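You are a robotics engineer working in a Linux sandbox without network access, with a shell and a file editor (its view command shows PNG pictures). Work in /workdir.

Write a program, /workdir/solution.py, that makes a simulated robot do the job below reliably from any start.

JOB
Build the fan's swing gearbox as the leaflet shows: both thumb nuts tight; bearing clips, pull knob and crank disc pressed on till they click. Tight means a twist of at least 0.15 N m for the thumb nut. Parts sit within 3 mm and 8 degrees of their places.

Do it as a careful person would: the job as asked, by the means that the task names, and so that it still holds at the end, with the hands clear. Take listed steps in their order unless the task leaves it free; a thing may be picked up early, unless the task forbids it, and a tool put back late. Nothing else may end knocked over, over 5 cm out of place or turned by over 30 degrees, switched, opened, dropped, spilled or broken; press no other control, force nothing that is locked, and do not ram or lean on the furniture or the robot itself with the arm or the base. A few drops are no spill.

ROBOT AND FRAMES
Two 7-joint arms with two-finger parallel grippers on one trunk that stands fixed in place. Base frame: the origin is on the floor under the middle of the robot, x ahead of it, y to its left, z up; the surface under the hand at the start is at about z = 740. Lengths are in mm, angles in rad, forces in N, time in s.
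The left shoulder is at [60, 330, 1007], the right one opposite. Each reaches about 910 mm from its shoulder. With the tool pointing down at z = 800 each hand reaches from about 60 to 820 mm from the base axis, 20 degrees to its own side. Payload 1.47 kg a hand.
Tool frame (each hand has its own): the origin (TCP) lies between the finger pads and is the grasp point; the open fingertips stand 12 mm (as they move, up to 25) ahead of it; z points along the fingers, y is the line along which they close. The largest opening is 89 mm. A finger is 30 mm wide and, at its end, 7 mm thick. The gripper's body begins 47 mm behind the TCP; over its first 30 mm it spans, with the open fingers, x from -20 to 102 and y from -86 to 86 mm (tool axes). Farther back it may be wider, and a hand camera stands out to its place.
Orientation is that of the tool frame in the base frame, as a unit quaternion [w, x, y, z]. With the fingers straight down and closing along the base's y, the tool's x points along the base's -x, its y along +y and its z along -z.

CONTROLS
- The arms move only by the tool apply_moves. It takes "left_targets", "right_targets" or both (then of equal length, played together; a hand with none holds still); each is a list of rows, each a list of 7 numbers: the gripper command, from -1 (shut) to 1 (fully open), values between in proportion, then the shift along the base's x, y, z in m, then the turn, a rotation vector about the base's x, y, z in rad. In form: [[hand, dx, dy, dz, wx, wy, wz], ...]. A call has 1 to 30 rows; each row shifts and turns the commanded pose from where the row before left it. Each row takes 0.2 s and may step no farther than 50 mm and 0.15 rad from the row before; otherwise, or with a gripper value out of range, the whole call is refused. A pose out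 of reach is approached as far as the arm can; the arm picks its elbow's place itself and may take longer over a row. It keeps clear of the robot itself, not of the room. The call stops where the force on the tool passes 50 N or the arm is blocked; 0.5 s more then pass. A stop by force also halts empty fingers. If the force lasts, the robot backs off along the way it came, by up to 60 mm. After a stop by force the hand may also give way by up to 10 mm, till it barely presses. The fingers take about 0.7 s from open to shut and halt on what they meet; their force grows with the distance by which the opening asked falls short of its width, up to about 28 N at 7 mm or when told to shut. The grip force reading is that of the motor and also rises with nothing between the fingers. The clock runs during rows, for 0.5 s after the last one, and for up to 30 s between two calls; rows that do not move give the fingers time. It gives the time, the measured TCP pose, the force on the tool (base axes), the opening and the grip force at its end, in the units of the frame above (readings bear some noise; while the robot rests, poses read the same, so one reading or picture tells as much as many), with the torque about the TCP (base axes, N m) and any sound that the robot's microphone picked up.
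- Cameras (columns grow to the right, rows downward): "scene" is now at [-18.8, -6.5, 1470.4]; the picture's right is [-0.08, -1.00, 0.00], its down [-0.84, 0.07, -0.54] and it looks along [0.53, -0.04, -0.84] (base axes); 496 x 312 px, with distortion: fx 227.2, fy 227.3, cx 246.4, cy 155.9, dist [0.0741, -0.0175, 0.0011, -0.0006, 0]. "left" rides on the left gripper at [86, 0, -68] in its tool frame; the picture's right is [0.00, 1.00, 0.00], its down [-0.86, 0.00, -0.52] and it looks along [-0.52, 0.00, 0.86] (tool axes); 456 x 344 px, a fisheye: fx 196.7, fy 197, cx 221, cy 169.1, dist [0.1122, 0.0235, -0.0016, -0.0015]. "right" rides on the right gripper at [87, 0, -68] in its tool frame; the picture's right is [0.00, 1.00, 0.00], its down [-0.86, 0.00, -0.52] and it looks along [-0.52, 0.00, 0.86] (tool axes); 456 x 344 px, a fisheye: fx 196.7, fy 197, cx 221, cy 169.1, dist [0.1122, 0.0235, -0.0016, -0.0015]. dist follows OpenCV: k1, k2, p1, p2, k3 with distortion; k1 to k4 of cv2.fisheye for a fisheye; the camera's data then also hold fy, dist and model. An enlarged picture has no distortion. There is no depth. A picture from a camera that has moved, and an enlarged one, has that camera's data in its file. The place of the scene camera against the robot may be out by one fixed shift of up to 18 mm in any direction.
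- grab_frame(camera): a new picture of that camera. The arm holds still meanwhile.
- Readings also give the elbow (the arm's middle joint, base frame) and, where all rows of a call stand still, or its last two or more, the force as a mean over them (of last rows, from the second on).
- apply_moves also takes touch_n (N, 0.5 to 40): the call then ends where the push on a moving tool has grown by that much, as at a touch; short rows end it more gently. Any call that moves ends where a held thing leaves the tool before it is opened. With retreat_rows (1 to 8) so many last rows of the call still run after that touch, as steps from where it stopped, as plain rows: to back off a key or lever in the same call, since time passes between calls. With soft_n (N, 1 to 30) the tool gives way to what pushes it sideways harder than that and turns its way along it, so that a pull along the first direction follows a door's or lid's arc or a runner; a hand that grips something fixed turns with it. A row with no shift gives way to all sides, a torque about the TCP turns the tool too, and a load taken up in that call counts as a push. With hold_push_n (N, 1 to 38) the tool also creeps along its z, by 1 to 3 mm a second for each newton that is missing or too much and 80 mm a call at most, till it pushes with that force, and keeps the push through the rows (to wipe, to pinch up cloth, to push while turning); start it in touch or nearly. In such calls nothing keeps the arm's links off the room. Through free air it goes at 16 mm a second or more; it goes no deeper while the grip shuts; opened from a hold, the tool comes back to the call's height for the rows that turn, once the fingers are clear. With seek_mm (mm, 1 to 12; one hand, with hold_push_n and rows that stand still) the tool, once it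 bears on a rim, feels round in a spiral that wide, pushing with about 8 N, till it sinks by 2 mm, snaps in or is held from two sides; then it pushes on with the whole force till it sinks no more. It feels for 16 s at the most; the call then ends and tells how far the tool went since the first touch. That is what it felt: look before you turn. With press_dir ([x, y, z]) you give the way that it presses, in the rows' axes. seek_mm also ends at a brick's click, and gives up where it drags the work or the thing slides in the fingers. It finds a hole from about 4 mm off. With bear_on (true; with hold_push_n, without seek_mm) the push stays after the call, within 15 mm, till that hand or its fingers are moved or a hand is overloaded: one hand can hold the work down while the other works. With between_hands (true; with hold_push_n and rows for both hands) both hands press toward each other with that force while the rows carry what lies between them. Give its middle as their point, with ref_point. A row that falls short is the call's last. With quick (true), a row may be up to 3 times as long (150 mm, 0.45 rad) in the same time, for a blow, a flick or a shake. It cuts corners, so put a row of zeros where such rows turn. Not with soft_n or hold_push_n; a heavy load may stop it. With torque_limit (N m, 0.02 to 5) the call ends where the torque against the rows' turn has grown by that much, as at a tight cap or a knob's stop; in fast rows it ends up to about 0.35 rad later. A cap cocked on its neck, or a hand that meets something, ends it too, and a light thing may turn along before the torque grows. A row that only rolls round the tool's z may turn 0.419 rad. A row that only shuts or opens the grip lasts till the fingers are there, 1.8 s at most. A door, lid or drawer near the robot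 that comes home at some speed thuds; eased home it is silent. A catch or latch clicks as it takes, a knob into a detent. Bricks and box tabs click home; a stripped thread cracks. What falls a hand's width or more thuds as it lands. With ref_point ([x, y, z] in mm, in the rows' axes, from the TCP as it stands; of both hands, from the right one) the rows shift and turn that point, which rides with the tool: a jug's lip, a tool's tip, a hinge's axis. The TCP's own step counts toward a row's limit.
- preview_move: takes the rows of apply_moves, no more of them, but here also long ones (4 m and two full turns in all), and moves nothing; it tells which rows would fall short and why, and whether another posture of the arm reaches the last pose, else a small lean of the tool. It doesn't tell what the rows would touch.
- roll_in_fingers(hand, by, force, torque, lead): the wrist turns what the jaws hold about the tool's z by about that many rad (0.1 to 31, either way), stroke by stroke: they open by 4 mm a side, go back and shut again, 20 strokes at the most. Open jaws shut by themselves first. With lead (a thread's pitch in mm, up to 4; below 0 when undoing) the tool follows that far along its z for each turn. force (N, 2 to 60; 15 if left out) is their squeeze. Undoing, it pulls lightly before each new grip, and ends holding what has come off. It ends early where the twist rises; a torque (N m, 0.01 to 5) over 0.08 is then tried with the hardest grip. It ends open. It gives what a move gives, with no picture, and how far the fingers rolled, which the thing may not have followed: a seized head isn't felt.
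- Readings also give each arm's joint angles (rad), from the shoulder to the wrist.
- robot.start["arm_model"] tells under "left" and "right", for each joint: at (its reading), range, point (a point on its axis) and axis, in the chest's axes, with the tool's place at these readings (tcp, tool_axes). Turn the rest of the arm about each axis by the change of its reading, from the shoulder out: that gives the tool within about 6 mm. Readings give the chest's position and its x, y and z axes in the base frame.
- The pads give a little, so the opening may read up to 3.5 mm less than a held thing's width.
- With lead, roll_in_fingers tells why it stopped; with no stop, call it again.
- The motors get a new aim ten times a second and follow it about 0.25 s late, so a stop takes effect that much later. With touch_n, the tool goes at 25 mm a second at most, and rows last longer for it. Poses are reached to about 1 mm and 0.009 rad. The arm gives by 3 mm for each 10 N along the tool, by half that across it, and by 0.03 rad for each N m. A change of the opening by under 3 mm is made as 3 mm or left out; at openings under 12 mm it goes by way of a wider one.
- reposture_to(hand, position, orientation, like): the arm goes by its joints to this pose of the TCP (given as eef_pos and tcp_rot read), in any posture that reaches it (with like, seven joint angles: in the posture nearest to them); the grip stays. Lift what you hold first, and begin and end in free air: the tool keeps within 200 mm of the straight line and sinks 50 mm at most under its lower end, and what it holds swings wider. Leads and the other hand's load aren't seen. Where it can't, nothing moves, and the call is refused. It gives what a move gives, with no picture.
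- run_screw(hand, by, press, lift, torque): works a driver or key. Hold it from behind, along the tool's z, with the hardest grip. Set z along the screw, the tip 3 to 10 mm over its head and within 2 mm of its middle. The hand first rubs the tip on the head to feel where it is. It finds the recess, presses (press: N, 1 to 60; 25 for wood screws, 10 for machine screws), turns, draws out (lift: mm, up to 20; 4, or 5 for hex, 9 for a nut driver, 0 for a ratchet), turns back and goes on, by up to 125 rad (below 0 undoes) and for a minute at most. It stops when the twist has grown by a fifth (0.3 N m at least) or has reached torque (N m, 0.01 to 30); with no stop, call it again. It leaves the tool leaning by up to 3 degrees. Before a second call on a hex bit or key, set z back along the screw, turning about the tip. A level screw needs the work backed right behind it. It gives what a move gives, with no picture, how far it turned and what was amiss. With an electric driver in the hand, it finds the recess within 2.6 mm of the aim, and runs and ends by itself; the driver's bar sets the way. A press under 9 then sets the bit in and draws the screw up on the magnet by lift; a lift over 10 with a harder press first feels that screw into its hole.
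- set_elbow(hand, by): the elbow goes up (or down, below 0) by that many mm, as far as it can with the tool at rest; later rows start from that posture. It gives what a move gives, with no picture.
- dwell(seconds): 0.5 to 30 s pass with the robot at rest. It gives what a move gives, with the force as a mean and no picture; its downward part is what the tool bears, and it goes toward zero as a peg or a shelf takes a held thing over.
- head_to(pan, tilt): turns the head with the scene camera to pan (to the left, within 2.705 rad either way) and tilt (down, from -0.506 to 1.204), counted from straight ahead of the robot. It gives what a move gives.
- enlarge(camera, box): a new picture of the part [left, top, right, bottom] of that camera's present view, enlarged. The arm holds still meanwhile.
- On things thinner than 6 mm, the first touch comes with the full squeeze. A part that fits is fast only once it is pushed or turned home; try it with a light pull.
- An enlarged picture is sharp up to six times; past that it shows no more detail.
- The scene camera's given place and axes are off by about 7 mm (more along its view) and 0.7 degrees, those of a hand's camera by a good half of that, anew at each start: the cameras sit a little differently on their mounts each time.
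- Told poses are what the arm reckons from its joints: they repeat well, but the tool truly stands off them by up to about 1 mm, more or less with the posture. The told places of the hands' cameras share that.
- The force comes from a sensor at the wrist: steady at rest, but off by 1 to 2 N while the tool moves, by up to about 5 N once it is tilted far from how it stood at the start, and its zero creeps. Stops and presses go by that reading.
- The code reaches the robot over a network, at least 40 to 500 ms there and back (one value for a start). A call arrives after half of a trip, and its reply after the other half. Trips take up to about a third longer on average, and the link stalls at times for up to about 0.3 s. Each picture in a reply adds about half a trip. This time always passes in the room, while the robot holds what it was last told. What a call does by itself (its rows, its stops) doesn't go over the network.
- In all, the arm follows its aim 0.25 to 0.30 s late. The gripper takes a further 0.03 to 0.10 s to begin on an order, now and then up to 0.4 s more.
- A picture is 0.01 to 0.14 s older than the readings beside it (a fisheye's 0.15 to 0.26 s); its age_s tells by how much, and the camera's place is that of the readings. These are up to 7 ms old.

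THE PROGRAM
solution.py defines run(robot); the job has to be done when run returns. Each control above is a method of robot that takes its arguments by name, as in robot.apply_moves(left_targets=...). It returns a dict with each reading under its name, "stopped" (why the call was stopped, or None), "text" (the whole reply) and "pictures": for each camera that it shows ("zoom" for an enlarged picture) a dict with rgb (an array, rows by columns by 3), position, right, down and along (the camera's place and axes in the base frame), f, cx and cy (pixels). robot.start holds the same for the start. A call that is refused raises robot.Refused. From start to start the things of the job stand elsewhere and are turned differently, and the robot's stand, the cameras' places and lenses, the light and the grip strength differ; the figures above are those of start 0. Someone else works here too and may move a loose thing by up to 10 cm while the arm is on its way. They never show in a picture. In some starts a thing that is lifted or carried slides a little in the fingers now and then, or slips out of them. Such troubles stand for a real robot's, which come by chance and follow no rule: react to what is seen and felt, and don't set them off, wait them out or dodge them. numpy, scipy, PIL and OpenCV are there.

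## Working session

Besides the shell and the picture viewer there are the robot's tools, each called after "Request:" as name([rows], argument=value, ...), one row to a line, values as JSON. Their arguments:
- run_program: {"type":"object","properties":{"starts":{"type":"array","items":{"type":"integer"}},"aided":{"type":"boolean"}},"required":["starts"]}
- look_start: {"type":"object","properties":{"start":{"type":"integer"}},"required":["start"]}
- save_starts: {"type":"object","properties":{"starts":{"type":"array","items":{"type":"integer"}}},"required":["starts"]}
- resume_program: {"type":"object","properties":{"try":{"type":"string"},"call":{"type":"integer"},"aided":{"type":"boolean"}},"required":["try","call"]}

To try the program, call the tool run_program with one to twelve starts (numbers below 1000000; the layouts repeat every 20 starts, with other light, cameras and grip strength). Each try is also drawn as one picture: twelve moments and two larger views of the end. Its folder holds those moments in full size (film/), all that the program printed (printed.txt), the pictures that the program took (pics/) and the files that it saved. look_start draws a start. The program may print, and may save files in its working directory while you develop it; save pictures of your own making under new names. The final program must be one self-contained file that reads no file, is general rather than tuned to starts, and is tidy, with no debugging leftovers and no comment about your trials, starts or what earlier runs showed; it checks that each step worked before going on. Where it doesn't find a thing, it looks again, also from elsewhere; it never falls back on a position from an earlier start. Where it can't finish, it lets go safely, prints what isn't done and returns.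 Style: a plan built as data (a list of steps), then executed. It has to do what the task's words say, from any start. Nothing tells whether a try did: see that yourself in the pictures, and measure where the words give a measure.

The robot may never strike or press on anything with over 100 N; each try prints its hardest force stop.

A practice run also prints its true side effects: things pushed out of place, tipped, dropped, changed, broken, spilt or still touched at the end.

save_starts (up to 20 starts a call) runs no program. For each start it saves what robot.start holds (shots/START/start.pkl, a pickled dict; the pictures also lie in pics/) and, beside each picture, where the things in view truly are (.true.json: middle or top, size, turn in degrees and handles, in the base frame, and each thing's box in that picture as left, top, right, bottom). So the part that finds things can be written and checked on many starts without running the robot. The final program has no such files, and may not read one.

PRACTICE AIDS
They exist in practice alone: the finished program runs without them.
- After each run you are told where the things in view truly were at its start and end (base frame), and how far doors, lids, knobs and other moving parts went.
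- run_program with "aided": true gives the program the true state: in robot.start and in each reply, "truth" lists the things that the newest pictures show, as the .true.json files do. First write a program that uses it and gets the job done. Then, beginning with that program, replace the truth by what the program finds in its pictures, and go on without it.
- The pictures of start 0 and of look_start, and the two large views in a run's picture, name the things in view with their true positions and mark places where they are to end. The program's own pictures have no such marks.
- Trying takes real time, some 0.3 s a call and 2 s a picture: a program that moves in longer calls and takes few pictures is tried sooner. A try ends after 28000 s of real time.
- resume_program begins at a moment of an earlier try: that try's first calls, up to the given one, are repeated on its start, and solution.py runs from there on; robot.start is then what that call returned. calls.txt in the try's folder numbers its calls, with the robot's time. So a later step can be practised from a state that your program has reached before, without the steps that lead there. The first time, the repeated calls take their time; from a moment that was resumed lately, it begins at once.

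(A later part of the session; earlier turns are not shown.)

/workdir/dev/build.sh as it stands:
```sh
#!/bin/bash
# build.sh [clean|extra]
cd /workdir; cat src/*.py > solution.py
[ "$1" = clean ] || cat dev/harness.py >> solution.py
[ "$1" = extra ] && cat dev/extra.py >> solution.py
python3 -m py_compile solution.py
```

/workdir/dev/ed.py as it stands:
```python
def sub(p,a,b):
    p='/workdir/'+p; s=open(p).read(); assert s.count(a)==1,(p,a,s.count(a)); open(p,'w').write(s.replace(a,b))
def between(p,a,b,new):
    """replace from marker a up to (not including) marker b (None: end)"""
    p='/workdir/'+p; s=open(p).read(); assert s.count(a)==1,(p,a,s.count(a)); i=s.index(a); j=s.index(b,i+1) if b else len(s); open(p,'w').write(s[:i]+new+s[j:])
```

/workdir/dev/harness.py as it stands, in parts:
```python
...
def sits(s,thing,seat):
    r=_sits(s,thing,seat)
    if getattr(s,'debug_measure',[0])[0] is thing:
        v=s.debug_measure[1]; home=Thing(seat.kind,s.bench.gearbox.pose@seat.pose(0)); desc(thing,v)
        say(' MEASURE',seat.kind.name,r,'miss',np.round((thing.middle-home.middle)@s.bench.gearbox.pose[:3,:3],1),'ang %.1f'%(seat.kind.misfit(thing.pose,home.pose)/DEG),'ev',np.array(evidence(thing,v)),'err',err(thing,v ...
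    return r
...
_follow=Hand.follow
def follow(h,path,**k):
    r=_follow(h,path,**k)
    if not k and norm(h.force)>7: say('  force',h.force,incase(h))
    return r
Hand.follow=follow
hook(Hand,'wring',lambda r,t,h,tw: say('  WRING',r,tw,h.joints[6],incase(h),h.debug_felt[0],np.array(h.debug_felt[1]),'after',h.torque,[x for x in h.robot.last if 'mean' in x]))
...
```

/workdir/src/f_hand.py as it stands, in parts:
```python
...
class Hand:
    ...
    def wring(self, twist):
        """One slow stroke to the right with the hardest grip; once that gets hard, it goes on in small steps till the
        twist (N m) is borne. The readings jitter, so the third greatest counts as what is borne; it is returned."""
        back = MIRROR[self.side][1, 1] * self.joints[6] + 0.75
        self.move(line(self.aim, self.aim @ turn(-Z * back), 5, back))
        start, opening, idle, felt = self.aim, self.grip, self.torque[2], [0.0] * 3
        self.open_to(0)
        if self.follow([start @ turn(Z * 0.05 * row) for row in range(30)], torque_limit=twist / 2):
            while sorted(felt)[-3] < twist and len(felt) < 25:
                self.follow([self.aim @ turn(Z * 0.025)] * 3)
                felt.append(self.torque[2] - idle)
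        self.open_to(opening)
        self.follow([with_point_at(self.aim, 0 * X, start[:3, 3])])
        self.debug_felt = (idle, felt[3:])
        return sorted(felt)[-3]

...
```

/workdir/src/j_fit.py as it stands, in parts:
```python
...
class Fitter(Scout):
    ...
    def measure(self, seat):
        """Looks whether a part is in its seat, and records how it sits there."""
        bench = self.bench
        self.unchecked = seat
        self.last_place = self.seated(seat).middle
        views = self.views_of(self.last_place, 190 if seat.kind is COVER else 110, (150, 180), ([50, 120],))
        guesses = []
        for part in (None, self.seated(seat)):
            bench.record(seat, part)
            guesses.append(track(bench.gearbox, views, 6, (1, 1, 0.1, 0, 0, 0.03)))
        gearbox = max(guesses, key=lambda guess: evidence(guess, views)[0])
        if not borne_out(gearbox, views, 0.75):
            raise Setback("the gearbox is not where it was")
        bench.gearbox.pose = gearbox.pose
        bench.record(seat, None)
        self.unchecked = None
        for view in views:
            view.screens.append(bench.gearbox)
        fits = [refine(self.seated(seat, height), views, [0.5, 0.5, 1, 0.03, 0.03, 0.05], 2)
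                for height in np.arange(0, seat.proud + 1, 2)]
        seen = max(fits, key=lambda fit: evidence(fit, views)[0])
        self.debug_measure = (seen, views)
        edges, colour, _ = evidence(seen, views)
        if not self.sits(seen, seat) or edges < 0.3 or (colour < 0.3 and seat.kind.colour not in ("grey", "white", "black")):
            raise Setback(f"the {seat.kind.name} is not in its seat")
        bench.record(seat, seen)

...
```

```bash
cd /workdir && cat src/e_vision.py
```

```text
# ---------------------------------------------------------------- seeing

@dataclass(eq=False)
class Thing:
    """A part, or anything else that has a shape, where it was last seen."""
    kind: Kind
    pose: np.ndarray

    @property
    def middle(self):
        return carry(self.pose, self.kind.shape.middle)

    @property
    def points(self):
        return carry(self.pose, self.kind.shape.points)

    @property
    def lowest(self):
        return self.points[:, 2].min()

    @property
    def afloat(self):
        """The height of its lowest point over the board or the table, whichever is nearer."""
        return min((self.lowest - z for z in (TABLE_Z, BOARD_Z)), key=abs)

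    def moved(self, by):
        return Thing(self.kind, by @ self.pose)

    def turned(self, by):
        """The thing turned about its middle."""
        return self.moved(with_point_at(by, self.middle, self.middle))

    def set_at(self, place):
        """The thing with its middle over a place, and its lowest point level with it."""
        return self.moved(shift(place - np.r_[self.middle[:2], self.lowest]))

    def distance(self, points, limit):
        return self.kind.shape.distance(carry(inverse(self.pose), points), limit)

    def hides(self, points, eye):
        back = inverse(self.pose)
        return self.kind.shape.hides(carry(back, points), carry(back, eye))


BOARD_BLUE = np.array([0.79, 1.0, 1.23])
FAINT_EDGE = 0.03
TOOTH_BLUR = 1.1


def ramp(values, zero, one):
    return np.clip((values - zero) / (one - zero), 0, 1)


def likeness(rgb, colour):
    """How well each pixel fits a colour, from 0 to 1."""
    red, green, blue = np.moveaxis(np.log(rgb + 6), -1, 0)
    warmth, lime, light = red - blue, green - (red + blue) / 2, rgb[..., 1]
    neutral = ramp(warmth, -0.26, -0.12) * ramp(warmth, 0.44, 0.3) * ramp(np.abs(lime), 0.2, 0.1)
    yellow = ramp(lime, 0.11, 0.2) * ramp(warmth, 0.1, 0.4)
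    return {
        "blue": lambda: ramp(warmth, -0.1, -0.22) * ramp(light, 20, 40),
        "green": lambda: ramp(lime - 0.4 * np.maximum(warmth, 0), 0.12, 0.3),
        "red": lambda: ramp(lime, -0.05, -0.18) * ramp(warmth, 0.1, 0.4),
        "yellow": lambda: yellow,
        "brass": lambda: np.maximum(yellow, 0.7 * ramp(light, 225, 250)),
        "white": lambda: neutral * ramp(light, 40, 110),
        "grey": lambda: neutral * ramp(light, 25, 55),
        "black": lambda: np.maximum(neutral * ramp(light, 150, 100), ramp(light, 45, 25)),
    }[colour]()


def sample(image, pixels):
    """The image's values at a two-dimensional array of pixel positions; zero outside."""
    return cv2.remap(image, pixels.astype(np.float32), None, cv2.INTER_LINEAR)


def edge_tensor(rgb, blur):
    """For each pixel its squared relative contrast, as a vector at twice the gradient's angle and as a number."""
    smooth = cv2.GaussianBlur(rgb, (0, 0), blur)
    dx, dy = cv2.Sobel(smooth, -1, 1, 0), cv2.Sobel(smooth, -1, 0, 1)
    xx, xy, yy = [cv2.transform(product, np.ones((1, 3))) for product in (dx * dx, dx * dy, dy * dy)]
    light = cv2.GaussianBlur(smooth[..., 1], (0, 0), 3 * blur) + 50
    return np.dstack([xx - yy, 2 * xy, xx + yy]) * ((blur ** 2 + 1) / 64 / light[..., None] ** 2)


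def doubled(normals):
    return np.c_[normals[:, 0] ** 2 - normals[:, 1] ** 2, 2 * normals[:, 0] * normals[:, 1]]


def camera_pose(picture):
    return shift(picture["position"]) @ turn(rotvec(np.column_stack([picture[k] for k in ("right", "down", "along")])))


class View:
    """A picture without distortion, the pose of the camera that took it, and the things that may block its sight."""

    def __init__(self, picture, correction=np.eye(4), gains=1.0, screens=()):
        self.rgb = (picture["rgb"] * gains).astype(np.float32)
        self.focal = picture["f"]
        self.centre = np.array([picture["cx"], picture["cy"]])
        self.size = np.array(self.rgb.shape[1::-1])
        self.pose = camera_pose(picture) @ correction
        self.eye = self.pose[:3, 3]
        self.screens = list(screens)
        self.emphasis = (1, 1)
        self.maps = {}

    def project(self, points):
        local = (points - self.eye) @ self.pose[:3, :3]
        return self.centre + self.focal * local[..., :2] / np.maximum(local[..., 2:], 1)

    def on_level(self, pixels, z):
        """Where the rays of pixels come to a height."""
        rays = (pixels - self.centre) / self.focal @ self.pose[:3, :2].T + self.pose[:3, 2]
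        return self.eye + rays * (z - self.eye[2]) / np.minimum(rays[..., 2:], -1e-3)

    def scale(self, point):
        """Pixels for each mm at a point."""
        return self.focal / max((point - self.eye) @ self.pose[:3, 2], 30)

    def shows(self, points, margin=3):
        pixels = self.project(points)
        return ((pixels > margin) & (pixels < self.size - margin)).all(-1)

    def map(self, function, argument):
        """A function of the whole picture, worked out once."""
        if (function, argument) not in self.maps:
            self.maps[function, argument] = function(self.rgb, argument)
        return self.maps[function, argument]

    def features(self, colour, zoom):
        """The picture shrunk by zoom, as edge directions and likeness to a colour."""
        smooth = cv2.GaussianBlur(np.dstack([self.rgb, self.map(likeness, colour)]), (0, 0), 0.45 / zoom)
        small = cv2.warpAffine(smooth, np.eye(2, 3) * zoom, (self.size * zoom).astype(int).tolist())
        tensor = edge_tensor(small[..., :3], 0.6)
        return np.dstack([tensor[..., :2] / (tensor[..., 2:] + (2 * FAINT_EDGE) ** 2), small[..., 3]])

    def silhouette(self, thing):
        body = np.zeros(self.size[::-1], np.uint8)
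        for hull in thing.kind.shape.hulls:
            corners = np.clip(self.project(carry(thing.pose, hull)), -2000, 2000)
            cv2.fillConvexPoly(body, cv2.convexHull(np.round(corners).astype(np.int32)), 1)
        return body


class Outline:
    """Those edges of a thing that a view should show. On the silhouette the normals point outward."""

    def __init__(self, view, thing):
        self.view = view
        self.colour = thing.kind.colour
        self.scale = view.scale(thing.middle)
        rows = thing.kind.shape.edges(carry(inverse(thing.pose), view.eye))
        points = carry(thing.pose, rows[:, :3])
        keep = np.flatnonzero(view.shows(points))
        for screen in [thing] + view.screens:
            keep = keep[~screen.hides(points[keep], view.eye)]
        self.points, self.soft = points[keep], rows[keep, 6] > 0
        self.pixels = view.project(self.points)
        along = view.project(self.points + 0.1 * rows[keep, 3:6] @ thing.pose[:3, :3].T) - self.pixels
        self.normals = unit(along[:, ::-1] * [-1, 1])
        self.lengths = 10 * norm(along) / self.scale * norm(self.normals * view.emphasis)
        self.outer = np.zeros(len(keep), bool)
        if len(keep):
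            before, behind = self.across(view.silhouette(thing), np.outer(1.6 + 0.7 * self.scale * self.soft, [-1, 1])).T
            self.normals[behind > before] *= -1
            self.outer = behind != before

    def across(self, image, steps):
        return sample(image, self.pixels[:, None] + self.normals[:, None] * steps[..., None])

    def edges(self, reach):
        """The edges met along each normal within a reach in mm: their offsets, their strengths from 0 to 1,
        and how far the part's colour ends at them."""
        stride = max(0.7, reach * self.scale / 25)
        steps = np.arange(-int(reach * self.scale / stride) - 3, int(reach * self.scale / stride) + 4) * stride
        tensor = self.across(self.view.map(edge_tensor, 1), steps)
        if self.soft.any():
            blurred = self.view.map(edge_tensor, max(1, round(TOOTH_BLUR * self.scale)))
            tensor[self.soft] = self.across(blurred, steps)[self.soft]
        along_normal = (tensor[..., :2] * doubled(self.normals)[:, None]).sum(2)
        contrast = np.sqrt(np.maximum(along_normal - 0.3 * tensor[..., 2], 0))
        before, at, after = contrast[:, :-2], contrast[:, 1:-1], contrast[:, 2:]
        peak = (at > before) & (at >= after)
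        offsets = steps[1:-1] + peak * stride / 2 * (after - before) / np.maximum(2 * at - before - after, 1e-9)
        apart = 1 + self.scale * (0.5 + 0.7 * self.soft[:, None])
        inside, outside = [self.across(self.view.map(likeness, self.colour), offsets + side * apart) for side in (-1, 1)]
        return offsets / self.scale, peak * at ** 2 / (at ** 2 + FAINT_EDGE ** 2), inside - outside

    def slack(self):
        """How far an edge may lie off its stroke, in mm."""
        return (0.2 + 0.7 / self.scale + 0.4 * self.soft)[:, None]


def evidence(thing, views):
    """The share of the thing's edges that the views show, that of its silhouette's colour, and the edges' length."""
    sums = np.array([0, 5.0, 0, 5.0])
    for outline in (Outline(view, thing) for view in views):
        if len(outline.points):
            offsets, strengths, contrast = outline.edges(1.5)
            met = (strengths * np.exp(-0.5 * (offsets / outline.slack()) ** 2)).max(1)
            rim = outline.lengths * outline.outer
            sums += met @ outline.lengths, outline.lengths.sum(), contrast[:, offsets.shape[1] // 2] @ rim, rim.sum()
    return sums[0] / sums[1], sums[2] / sums[3], sums[1]


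def refine(thing, views, spread, reach, axes=np.eye(4)):
    """The thing moved so that its outline lies on the edges found within reach (mm) of it.

    spread is how far it may be expected to shift along the three axes, and to turn about them.
    """
    frame = with_point_at(axes, 0 * X, thing.middle)
    local = inverse(frame) @ thing.pose
    moved = np.zeros(6)
    for span in sorted({reach, max(reach / 2, 1), 1}, reverse=True):
        rows = []
        for outline in (Outline(view, thing) for view in views):
            if len(outline.points):
                moves = outline.view.project(outline.points + 0.01 * frame[:3, :3].T[:, None]) - outline.pixels
                slopes = (moves * outline.normals).sum(2).T / (0.01 * outline.scale)
                slopes = np.c_[slopes, np.cross(carry(inverse(frame), outline.points), slopes)] * spread
                offsets, strengths, contrast = outline.edges(span + 0.3)
                strengths[outline.outer] *= 0.4 + 2 * np.maximum(contrast[outline.outer], 0)
                rows.append((slopes, offsets, strengths, outline.slack(), outline.lengths[:, None]))
        step = np.zeros(6)
        for blur in span * np.geomspace(0.5, 0.1, 5):
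            matrix, pull = np.eye(6), -moved
            for slopes, offsets, strengths, slack, lengths in rows:
                misses = offsets - (slopes @ step)[:, None]
                shares = strengths * np.exp(-0.5 * misses ** 2 / (blur ** 2 + 0.6 * slack ** 2))
                shares *= 0.5 * lengths / ((shares.sum(1, keepdims=True) + 0.2) * slack ** 2)
                matrix += slopes.T * shares.sum(1) @ slopes
                pull += slopes.T @ (shares * offsets).sum(1)
            step = np.linalg.solve(matrix, pull)
        moved += step
        frame = frame @ shift((step * spread)[:3]) @ turn((step * spread)[3:])
        thing = Thing(thing.kind, frame @ local)
    return thing


def stencil(outline, zoom):
    """Weights for the edge directions and the colour along an outline in its view shrunk by zoom, and their corner."""
    pixels = outline.pixels * zoom
    corner = np.floor(pixels.min(0)) - 3
    weights = np.zeros((*(pixels.max(0) - corner + 4).astype(int)[::-1], 3), np.float32)

    def add(layers, side, values):
        np.add.at(weights[..., layers], tuple(np.round(pixels - corner + side * outline.normals).astype(int).T[::-1]), values)
    add(slice(2), 0, doubled(outline.normals) * outline.lengths[:, None])
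    add(2, -1.6, outline.lengths * outline.outer)
    add(2, 1.6, -outline.lengths * outline.outer)
    return weights, corner


def search(kind, views, poses, offsets, grain):
    """Scores each pose at the best of the offsets. Gives (score, thing) pairs, the best first."""
    middle = Thing(kind, poses[0]).middle
    layers = []
    for view in views:
        zoom = min(1.0, 1 / (grain * view.scale(middle)))
        shifts = np.round((view.project(middle + offsets) - view.project(middle)) * zoom).astype(int)
        layers.append((view, zoom, view.features(kind.colour, zoom), shifts.min(0), shifts - shifts.min(0)))
    found = []
    for pose in poses:
        total, length = np.zeros(len(offsets)), 20
        for view, zoom, features, first, shifts in layers:
            outline = Outline(view, Thing(kind, pose))
            if len(outline.points):
                weights, corner = stencil(outline, zoom)
                size = (weights.shape[1::-1] + shifts.max(0)).tolist()
                window = cv2.warpAffine(features, np.c_[np.eye(2), -corner - first], size, flags=cv2.INTER_NEAREST)
                total += cv2.matchTemplate(window, weights, cv2.TM_CCORR)[shifts[:, 1], shifts[:, 0]]
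                length += outline.lengths.sum()
        found.append((total.max() / length ** 0.5, Thing(kind, shift(offsets[total.argmax()]) @ pose)))
    return sorted(found, key=lambda pair: -pair[0])


@lru_cache(maxsize=None)
def stances(kind, leaning):
    """The ways a part can be turned when it lies flat, or, if leaning, at all."""
    spacing = 26 * DEG if leaning else min(18 * DEG, 4.5 / kind.shape.reach ** 0.9)
    ups = list(kind.ups)
    if leaning:
        ups += list(unit(grid((3, 3, 3), 1) + 1e-3))
    kept = np.zeros((0, 4, 4))
    for up, yaw in itertools.product(ups, np.linspace(0, 2 * np.pi, 2 * int(np.pi / spacing), endpoint=False)):
        pose = turn(Z * yaw) @ swing(up, Z)
        if (kind.misfit(kept, pose) > 0.9 * spacing).all():
            kept = np.r_[kept, [pose]]
    return kept


def highest_scoring(pairs):
    return max(pairs, key=lambda pair: pair[0], default=(0, None))


def merit(thing, views):
    """How well the views bear a thing out: the more edges the better, where it is there at all."""
    edges, colour, length = evidence(thing, views)
    return (edges + 0.5 * colour - 0.4) * length ** 0.5


def borne_out(thing, views, strictness=1.0):
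    edges, colour, length = evidence(thing, views)
    return (length > max(1.3 * thing.kind.shape.reach, 22) and colour > 0.25 * strictness
            and edges + 0.5 * colour > thing.kind.least_clarity * strictness)


def explained(thing, views, others):
    """Whether a fit mostly covers what known things of its colour already account for."""
    twins = [other for other in others if other.kind.colour == thing.kind.colour]
    return all(np.count_nonzero(body * sum(map(view.silhouette, twins))) > 0.5 * body.sum()
               for view in views for body in [view.silhouette(thing)])


def grounded(thing, views, give):
    """The thing fitted again, its foot on the board or the table if it is that low; give is how far it may tip."""
    ray = thing.middle - views[0].eye
    low = thing.afloat < 4.5
    start = thing.moved(shift(-ray / ray[2] * thing.afloat * low))
    return refine(start, views, [2, 2, 0.02 if low else 2, give, give, 0.1], 1 + 2 * thing.kind.grain)


def settled(thing, views):
    """The ways to take a fit, each with its likelihood: as leaning, and as lying flat if it nearly does."""
    up = max((thing.pose[:3, :3] @ same[:3, :3] @ up for same in thing.kind.symmetries for up in thing.kind.ups),
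             key=lambda axis: axis[2])
    if angle_between(up, Z) * thing.kind.shape.reach > 2:
        yield 0.85 - 0.08 * (thing.kind.lean(thing.pose) > 100 * DEG), squared_up(grounded(thing, views, 0.1))
    if angle_between(up, Z) < 13 * DEG:
        flat = grounded(thing.turned(swing(up, Z)), views, 0)
        if not 0.5 < abs(flat.afloat) < 4:
            yield 1 - 0.05 * (flat.kind.lean(flat.pose) > 0.1) - 0.08 * (flat.afloat > 1), flat


def squared_up(thing):
    """A round part turned about its own axis so that its x or z axis points up as far as it can."""
    axis = thing.kind.round_about
    if axis is None or abs(thing.pose[2, :3] @ axis) > 0.9999:
        return thing
    up = thing.pose[2, :3]
    return Thing(thing.kind, thing.pose @ turn(Z * heading(up) if axis[2] else Y * np.arctan2(up[0], up[2])))


def lookalikes(thing):
    """Poses in which a part looks much the same: tipped a little about its top or its lower half, or spun."""
    upmost = np.abs(thing.pose[2, :3]).argmax()
    up = thing.pose[:3, upmost] * np.sign(thing.pose[2, upmost])
    top, low = thing.middle + np.outer([0.5, -0.2], up) * np.ptp(thing.kind.shape.box[:, upmost])
    turns = [(way * angle, pivot) for way in SPINS[::3, :3, 0] for angle in (0.08, 0.2) for pivot in (top, low)]
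    turns += [(up * angle, top) for angle in np.arange(0, 360, 8) * DEG if thing.kind.round_about is None]
    return [thing.moved(with_point_at(turn(vector), pivot, pivot)) for vector, pivot in turns]


def locate(kind, views, place, radius, highest, possible, slopes=()):
    """The best possible fit of a loose part near a place, with its score.

    highest is how high its foot may be, and slopes are turns by which it is likely to be tipped there.
    """
    best = {}

    def try_from(starts, reach=3 * kind.grain):
        for start in starts:
            free = squared_up(refine(start, views, [3, 3, 3, 0.2, 0.2, 0.2], reach))
            for odds, fit in [*settled(free, views), *settled(start, views)]:
                sort = odds < 0.86, round(kind.lean(fit.pose) / (90 * DEG) - 0.15)
                if possible(fit):
                    best[sort] = highest_scoring([best.get(sort, (0, None)), (odds * merit(fit, views), fit)])
        return highest_scoring(best.values())

    level = (TABLE_Z + highest) / 2
    small = kind.shape.reach < 40
    score, thing = 0, None
    level_stances = stances(kind, False)
    rounds = [level_stances, level_stances]
    if small:
        rounds += [stances(kind, True), [slope @ stance for slope in slopes for stance in level_stances]]
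    for number, turns in enumerate(filter(len, rounds)):
        centre, span = (thing.middle, radius / 2) if number == 1 and thing else (place, radius)
        offsets = grid((span, span, highest - level + 2), 1.2 * kind.grain)
        poses = [Thing(kind, stance).set_at(np.r_[centre[:2], level]).pose for stance in turns]
        ranked = [start for _, start in search(kind, views, poses, offsets, kind.grain)]
        score, thing = try_from([*itertools.islice(filter(possible, ranked), 4)]
                                + [start for start in ranked if start.pose[2, 2] > 0.7][:3])
    tried = []
    for sort in list(best) * 3 if small else ():
        if best[sort][0] > max(0.65 * score, 3) and best[sort][1] not in tried:
            tried.append(best[sort][1])
            score, thing = try_from(sorted(lookalikes(tried[-1]), key=lambda start: -merit(start, views))[:4], 1.5)
    return score, thing


def track(thing, views, radius, spread=(2, 2, 0, 0, 0, 0.1)):
    """A thing found again where it was or, if that fits clearly better, after a slide of up to radius."""
    stayed = refine(thing, views, spread, 2)
    grain = thing.kind.grain
    start = search(thing.kind, views, [thing.pose], grid((radius, radius, 0), grain / 1.5), grain)[0][1]
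    if norm(start.middle - stayed.middle) < grain + 0.5:
        return stayed
    slid = refine(start, views, spread, 2.5 * grain)
    return slid if 0.82 * merit(slid, views) > merit(stayed, views) else stayed


def in_fingers(held, view, pads):
    """A held part fitted as it was or, if that fits clearly better, after a slide and a turn between the pads.

    One view cannot tell how far away the part is, so it is only moved across the line of sight.
    """
    view.emphasis = (0.15, 1)
    ray = (held.middle - view.eye) @ pads[:3, :3]
    axes = pads @ turn(Y * np.arctan2(ray[0], ray[2]))
    stayed = refine(held, [view], [0.5, 0.1, 0, 0, 0.002, 0], 1.5, axes)
    poses = [pads @ turn(Y * pitch) @ inverse(pads) @ held.pose for pitch in np.arange(-30, 31, 3) * DEG]
    poses = [held.pose] + [pose for pose in poses if held.kind.misfit(pose, held.pose) > DEG]
    ranked = search(held.kind, [view], poses, np.outer(np.arange(-6, 14, 0.5), pads[:3, 2]), held.kind.grain)
    slid = [refine(start, [view], [1, 0.1, 0, 0, 0.05, 0], 1.5, axes) for _, start in ranked[:3]]
    return max([stayed] + slid, key=lambda fit: evidence(fit, [view])[0] + 0.17 * (fit is stayed))
```

```bash
cd /workdir && cat src/g_bench.py src/h_plan.py
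```

```text
# ---------------------------------------------------------------- what is known of the table

class Bench:
    """Where everything was last seen. The fitted parts are kept by seat, in the case's frame."""

    def __init__(self, board, leaflet, case):
        self.board = board
        self.leaflet = leaflet
        self.gearbox = case
        self.fitted = {}
        self.loose = []

    @property
    def fixtures(self):
        return Thing(FIXTURES, self.board.pose)

    def standing(self, without=None):
        """The things on the board."""
        return [thing for thing in [self.fixtures, self.gearbox] + self.loose if thing is not without]

    def near(self, place, radius, without=None):
        return [thing for thing in self.standing(without) if thing.distance(place[None], radius)[0] < radius]

    def forget(self, thing):
        self.loose = [other for other in self.loose if other is not thing]

    def has_room(self, thing):
        """Whether a part can be where it seems to be, with all else that is known."""
        off_board = (np.abs(carry(inverse(self.board.pose), thing.middle)[:2]) > BOARD_HALF + 3).any()
        if thing.lowest < TABLE_Z - 3 or (off_board and thing.lowest > TABLE_Z + 4):
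            return False
        core = carry(thing.pose, thing.kind.shape.core)
        return all((other.distance(core, 0) < 0).mean() < 0.4 for other in self.standing(thing) + [self.board])

    def tallest(self):
        return max(BOARD_Z + 56, self.gearbox.points[:, 2].max())

    def on_table(self, points):
        """Which points lie where a loose part can: on the board, or on the table round it."""
        x, y, _ = np.moveaxis(carry(inverse(self.board.pose), points), -1, 0)
        behind, along, _ = np.moveaxis(carry(inverse(self.leaflet.pose), points), -1, 0)
        return (x > -202) & (x < 300) & (y > -407) & (y < 475) & ((behind < -8) | (np.abs(along) > 225))

    def slopes(self, place):
        """The turns by which a part at a place may be tipped because it lies across the board's edge."""
        local = carry(inverse(self.board.pose), place)
        outward = [self.board.pose[:3, k] * np.sign(local[k]) for k in (0, 1) if abs(abs(local[k]) - BOARD_HALF[k]) < 25]
        return [turn(np.cross(Z, out) * angle * DEG) for out in outward for angle in (16, 25, 35, 46)]

    def record(self, seat, part):
        """Notes the part that sits in a seat, or None, and so what the gearbox looks like."""
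        self.fitted.pop(seat, None)
        if part:
            self.fitted[seat] = part.moved(inverse(self.gearbox.pose))
        solids = list(CASE.shape.solids)
        for thing in self.fitted.values():
            for solid in map(copy.copy, thing.kind.shape.solids):
                solid.pose = thing.pose @ solid.pose
                solids.append(solid)
        self.gearbox.kind = replace(CASE, name="gearbox", shape=Shape(*solids))

    def clearance(self, balls, poses, without=None, limit=4.0):
        """For each pose of a set of balls, how far they stay from everything, counted up to the limit."""
        poses = np.reshape(poses, (-1, 4, 4))
        least = np.full(len(poses), float(limit))
        points = balls[balls[:, 3] == 0]
        for group in (points[::11], balls[balls[:, 3] > 0], points):
            free = least > 0
            if not len(group) or not free.any():
                continue
            centres = group[:, :3] @ np.swapaxes(poses[free, :3, :3], 1, 2) + poses[free, None, :3, 3]
            far = limit + group[:, 3].max()
            gaps = np.minimum(centres[..., 2] - TABLE_Z, self.leaflet.distance(centres, far + 7) - 7)
            low = centres[..., 2] - group[:, 3] < self.tallest() + limit
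            if low.any():
                lows = centres[low]
                middle, radius = (lows.min(0) + lows.max(0)) / 2, norm(np.ptp(lows, axis=0)) / 2 + far
                things = [self.board] + self.near(middle, radius, without)
                gaps[low] = np.min([gaps[low]] + [thing.distance(lows, far) for thing in things], 0)
            least[free] = np.minimum(least[free], (gaps - group[:, 3]).min(-1))
        return least

    def free_spots(self, place, room):
        """Three places on the board with about so much room round them, and not far from a place."""
        spots = carry(self.board.pose, grid((120, 340, 0), 20))
        gaps = np.min([thing.distance(spots + Z * 3, room) for thing in self.standing()], 0)
        border = (BOARD_HALF - np.abs(carry(inverse(self.board.pose), spots)[:, :2])).min(1)
        chosen = []
        for spot in spots[np.argsort(norm(spots - place) / 12 - np.minimum(gaps, border))]:
            if all(norm(spot - other) > 100 for other in chosen):
                chosen.append(spot)
        return chosen[:3]


def overview(robot):
    """The board, the leaflet and the case as the scene camera shows them."""
    camera = Camera(robot, "scene")
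    for pan, tilt in ((0, 0.9), (0, 1.15), (0.35, 0.8), (-0.35, 0.8)):
        robot.head_to(pan=pan, tilt=tilt)
        pose = camera_pose(robot.grab_frame(camera="scene")["pictures"]["scene"])
        view = camera.look(pose, carry(pose, Z * 900), 1500)
        blue = cv2.morphologyEx((view.map(likeness, "blue") > 0.3).astype(np.uint8), cv2.MORPH_OPEN, np.ones((3, 3)))
        patches = cv2.findContours(blue, cv2.RETR_EXTERNAL, cv2.CHAIN_APPROX_SIMPLE)[0]
        if not patches:
            continue
        rim = view.on_level(max(patches, key=cv2.contourArea)[:, 0], BOARD_Z)
        middle = np.r_[cv2.minAreaRect(rim[:, :2].astype(np.float32))[0], BOARD_Z]
        camera.balance(view)
        view = camera.look(pose, middle + [90, 0, 60], 950)
        board = loose_fit(Thing(BOARD, shift(middle)), view, np.arange(-15, 16, 3) * DEG, 40, 5.0)
        leaflet = Thing(LEAFLET, board.pose @ shift([250, 0, TABLE_Z - BOARD_Z]))
        leaflet = level_fit(leaflet, view, np.arange(-24, 25, 2) * DEG, 100, 5.0)
        if min(evidence(board, [view])[0], evidence(leaflet, [view])[0]) < 0.3:
            continue
        for y in (0, -200, 200):
            case = Thing(CASE, board.pose @ shift(Y * y))
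            view = camera.look(pose, case.middle, 400)
            case = level_fit(case, view, np.arange(0, 360, 5) * DEG, 130, 2.0)
            if borne_out(case, [view]):
                level = shift([*board.pose[:2, 3], BOARD_Z]) @ turn(Z * heading(board.pose[:3, 0])) @ inverse(board.pose)
                return Bench(board.moved(level), leaflet.moved(level), case.moved(level))
    raise CannotFinish("the board, the leaflet and the gear case are not all in sight")


def level_fit(thing, view, yaws, radius, grain):
    """A thing found in a view after a slide and a turn on the surface that it stands on."""
    for _ in range(2):
        offsets = grid((radius, radius, 0), grain / 2) @ thing.pose[:3, :3].T
        thing = search(thing.kind, [view], [thing.pose @ turn(Z * yaw) for yaw in yaws], offsets, grain)[0][1]
        radius = 5 * grain
    return refine(thing, [view], [5, 5, 0, 0, 0, 0.1], 2 * grain, thing.pose)


def loose_fit(thing, view, yaws, radius, grain):
    """A thing as it appears to a camera whose place is known only roughly."""
    ray = unit(thing.middle - view.eye)
    depths = np.linspace(-0.8, 0.8, 11) * radius
    for coarseness in (2.5, 1):
        poses = [shift(ray * depth) @ thing.pose @ turn(Z * yaw) for depth in depths for yaw in yaws]
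        offsets = grid((radius, radius, 0), coarseness * grain / 2) @ view.pose[:3, :3].T
        ranked = search(thing.kind, [view], poses, offsets, coarseness * grain)
        thing, radius, yaws, depths = ranked[0][1], 4 * grain, np.array([-1, 0, 1]) * DEG, depths[2:-2]
    spread = [5 * grain] * 3 + [0.02] * 3
    thing = max((refine(thing, [view], spread, 3 * grain) for _, thing in ranked[:5]), key=lambda fit: merit(fit, [view]))
    return refine(thing, [view], spread, grain)


def hand_eye(views, cases):
    """The camera's correction and the case's pose that explain how the case appeared, and the misfit in pixels."""
    points = CASE.shape.points[::25]
    guess = shift([*cases[0].pose[:2, 3], BOARD_Z]) @ turn(Z * heading(cases[0].pose[:3, 0]))
    spread = np.r_[[5] * 3, [0.01] * 3, 50, 50, 0.3, 0.002, 0.002, 0.5, [0.2] * 3 * len(views)]

    def unpack(values):
        rows = (values * spread).reshape(-1, 3)
        return shift(rows[0]) @ turn(rows[1]), guess @ shift(rows[2]) @ turn(rows[3]), rows[4:]

    def misses(values):
        correction, case, slips = unpack(values)
        found = [values]
        for view, seen, slip in zip(views, cases, slips):
            appears = view.pose @ inverse(view.pose @ correction) @ shift(slip) @ case
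            found.append((view.project(carry(appears, points)) - view.project(carry(seen.pose, points))).ravel())
        return np.concatenate(found)
    solution = least_squares(misses, 0 * spread)
    return *unpack(solution.x)[:2], solution.fun[len(spread):].std()


def sightings(bench, kind, views):
    """Places where the views show a patch of the kind's colour that no known thing explains, the likeliest first."""
    found = []
    for view in views:
        pixels = np.dstack(np.meshgrid(*map(np.arange, view.size)))
        scale = view.scale(view.on_level(view.size / 2, BOARD_Z))
        known = sum(view.silhouette(thing) for thing in bench.standing() + [bench.leaflet] + view.screens[:1])
        free = (cv2.dilate(known, np.ones((int(5 * scale),) * 2)) == 0) & bench.on_table(view.on_level(pixels, TABLE_Z))
        patches = cv2.morphologyEx(view.map(likeness, kind.colour) * free, cv2.MORPH_OPEN, np.ones((int(2.5 * scale),) * 2))
        patches = cv2.GaussianBlur(patches, (0, 0), 0.5 * kind.shape.reach * scale)
        peaks = (patches >= cv2.dilate(patches, np.ones((15, 15)))) & (patches > 0.06)
        found += zip(patches[peaks], view.on_level(pixels[peaks], BOARD_Z + 0.25 * kind.shape.reach + 2))
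    places = [carry(bench.board.pose, hole) for hole in RACK_HOLES if kind in (STEEL_AXLE, BRASS_AXLE)]
    for _, place in sorted(found, key=lambda pair: -pair[0]):
        if all(norm(place - other) > kind.shape.reach for other in places):
            places.append(place)
    return places


# ---------------------------------------------------------------- choosing grips

COST_LIMIT = 22.0
RELEASE_GAP = 5.0


@dataclass
class Grasp:
    """A way to pick a part up: the part's pose as it is taken to be, and the tool's pose in the part's frame."""
    cost: float = COST_LIMIT
    hand: Hand = None
    part: np.ndarray = None
    hold: np.ndarray = None
    width: float = 0.0
    opening: float = 0.0


@lru_cache(maxsize=None)
def pad_holds(width, zs, half_x, pitch):
    """Tool poses, pitched about the closing line, whose pads bear on a patch of a part, and how poorly they do."""
    patch = np.array(list(itertools.product(np.linspace(-half_x, half_x, 9), [0], np.linspace(*zs, 15))))
    tool = shift(patch.mean(0)) @ attitude(0, pitch)
    tips = grid((12, 0, 14), 1) * [1.5, 0, 1]
    x, _, z = np.moveaxis(carry(inverse(tool), patch) - tips[:, None], -1, 0)
    inside = 4.9 - corner_distance(np.abs(x) - 10.9, z + 4.9)
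    weights = ramp(inside, 0, 1.5) + 1e-9
    weights /= weights.sum(1, keepdims=True)
    length = np.sqrt(12 * np.abs(weights @ np.square(patch).sum(1) - np.square(weights @ patch).sum(1)))
    depth = inside.max(1)
    firm = (depth > 1.5) & (length > 2.2)
    holds = np.array([tool @ shift(tip - Z * tip_reach(width)) for tip in tips[firm]])
    return holds, 5 / length[firm] + 4 / depth[firm] + np.square(tips[firm] / [20, 1, 30]).sum(1)


@lru_cache(maxsize=None)
def working_balls(width, opening):
    """The room that the hand needs to shut from an opening to a width."""
    shut, wide = hand_balls(width), hand_balls(opening)
    return np.r_[shut[shut[:, 3] == 0], wide + np.outer(wide[:, 3] > 0, [0, 0, 0, 3])]


def leaning_cost(tools):
    tilt, roll = tilt_of(tools) / DEG, np.arcsin(np.minimum(np.abs(tools[..., 2, 1]), 1)) / DEG
    return np.where((tilt > -33) & (tilt < 62) & (roll < 35), (tilt / 45) ** 2 + (roll / 12) ** 2, np.inf)


def rate_holds(bench, hand, targets, holds, costs, balls, limit, slack, without=None):
    """For each hold, its cost with the part at the best of the targets, and that target's pose.

    targets is a pair of poses and their own costs. Holds that cost over the limit, or slack more than the best, get inf.
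    """
    poses, rough = targets[0], targets[1] + leaning_cost(targets[0] @ holds[0])
    best, chosen = np.full(len(holds), np.inf), np.zeros(len(holds), int)
    for index in np.argsort(rough):
        bar = np.minimum(best, min(limit, best.min() + slack)) - 0.05
        if (costs + rough[index] >= bar).all():
            break
        total = costs + rough[index] + 0.6 * hand.strain(poses[index] @ holds[costs.argmin()])
        hopeful = np.flatnonzero(total < bar)
        gaps = bench.clearance(balls, poses[index] @ holds[hopeful], without)
        total = total[hopeful] + 2 / np.maximum(gaps, 1e-3) - 0.5
        better = (total < bar[hopeful]) & (gaps > 0.3)
        best[hopeful[better]], chosen[hopeful[better]] = total[better], index
    return best, poses[chosen]


def choose_grasp(bench, hands, thing, goals, failed, limit=COST_LIMIT):
    """The best way to pick a thing up so that it can be put at one of the goals; failed lists tool poses to shun."""
    starts = thing.kind.equivalents(thing.pose)
    families = []
    for grip, pitch in itertools.product(thing.kind.grips, np.arange(-180, 180, 7.5) * DEG):
        holds, costs = pad_holds(grip.width, grip.zs, grip.half_x, pitch)
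        hold = grip.frame @ holds[costs.argmin()]
        shunned = np.array([sum(2.5 * (gap_between(tool, other) < 20) for other in failed) for tool in starts @ hold])
        bound = costs.min() + leaning_cost(starts @ hold).min() + (goals[1] + leaning_cost(goals[0] @ hold)).min()
        families += [(bound + extra, grip, grip.width + gap, holds, costs + extra, shunned)
                     for gap, extra in ((14, 0), (7, 1))]
    best = Grasp(limit)
    for bound, grip, opening, holds, costs, shunned in sorted(families, key=lambda family: family[0]):
        holds = grip.frame @ holds
        for hand in hands if bound < best.cost - 0.6 else ():
            picked, parts = rate_holds(bench, hand, (starts, shunned), holds, costs,
                                       working_balls(grip.width, opening), best.cost, 5, thing)
            placed, _ = rate_holds(bench, hand, goals, holds, picked,
                                   working_balls(grip.width, grip.width + RELEASE_GAP), best.cost, 0, thing)
            index = placed.argmin()
            if placed[index] < best.cost:
                best = Grasp(placed[index], hand, parts[index], holds[index], grip.width, opening)
    return best


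def choose_goal(bench, hand, goals):
    """The goal that a hand gets its load to most easily; it may have to let go a little above it."""
    balls = working_balls(round(hand.opening), round(hand.opening) + RELEASE_GAP)
    for lift in (0, 1.5, 3):
        cost, poses = rate_holds(bench, hand, (shift(Z * lift) @ goals[0], goals[1]),
                                 inverse(hand.load.pose)[None], np.zeros(1), balls, COST_LIMIT, 0)
        if cost[0] < COST_LIMIT:
            return shift(-Z * lift) @ poses[0]
    raise Setback(f"the {hand.load.kind.name} cannot be put there as it is held")


def resting_goals(bench, kind, place):
    """Poses on free spots of the board from which a part settles upright or, at a cost, on its side or head."""
    poses, costs = [], []
    for spot, up in itertools.product(bench.free_spots(place, kind.shape.reach + 60), kind.ups):
        thing = Thing(kind, turn(Y * np.pi) if up[2] < 0 else swing(up, Z)).set_at(0 * X)
        feet = thing.points[thing.points[:, 2] < 0.3]
        tipping = [(np.cross(Z, way), np.arctan2((feet @ way).max(), thing.middle[2])) for way in (X, -X, Y, -Y)]
        unsteady = max(angle for _, angle in tipping) < 15 * DEG
        leans = [(0, thing)] + [(2 * share, thing.turned(turn(axis * angle * share)).set_at(0 * X))
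                                for axis, angle in tipping if angle > 15 * DEG for share in (0.25, 0.5)]
        for there in shift(spot) @ SPINS:
            onward = 15 * unsteady if up is Z else 8 - 4 * up[2] + min(3, strain_to_right(kind, there @ thing.pose))
            poses += [there @ leaning.pose for _, leaning in leans]
            costs += [onward + cost for cost, _ in leans]
    ends = kind.symmetries if kind.round_about is not Z else kind.symmetries[::1 + kind.same_inverted]
    return np.concatenate([np.array(poses) @ end for end in ends]), np.tile(costs, len(ends))


def strain_to_right(kind, pose):
    """How hard it is for either arm to take a lying part so that it can stand it up."""
    tools = [pose @ same @ grip.frame @ attitude(0, 67 * DEG)
             for same in kind.symmetries for grip in kind.grips if grip.frame[2, 2] > 0.9]
    return min([posture(side, tool)[0] for tool in tools if leaning_cost(tool) < 1 for side in MIRROR], default=np.inf)
```

```bash
cd /workdir && python3 - <<'E'
exec(open('/workdir/dev/ed.py').read())
sub('src/f_hand.py','        self.debug_felt = (idle, felt[3:])\n','')
sub('src/j_fit.py','        self.debug_measure = (seen, views)\n','')
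sub('dev/harness.py',"""    if getattr(s,'debug_measure',[0])[0] is thing:
        v=s.debug_measure[1]; home""","""    if sys._getframe(1).f_code.co_name=='measure':
        v=sys._getframe(1).f_locals['views']; home""")
sub('dev/harness.py',"""    r=_follow(h,path,**k)
""","""    r=_follow(h,path,**k)
    f=sys._getframe(1)
    if f.f_code.co_name=='wring': h.debug_felt=(f.f_locals['idle'],f.f_locals['felt'][3:])
""")
E
dev/build.sh && awk 'length>120 {print FILENAME": "FNR": "length}' src/*.py
```

```text
src/d_parts.py: 115: 123
src/e_vision.py: 165: 121
src/e_vision.py: 187: 121
src/e_vision.py: 248: 126
src/f_hand.py: 130: 125
src/g_bench.py: 47: 121
src/g_bench.py: 120: 121
src/g_bench.py: 144: 122
src/g_bench.py: 177: 124
src/h_plan.py: 50: 121
src/i_crew.py: 126: 128
src/i_crew.py: 132: 140
src/i_crew.py: 195: 128
src/j_fit.py: 215: 125
src/j_fit.py: 228: 135
```

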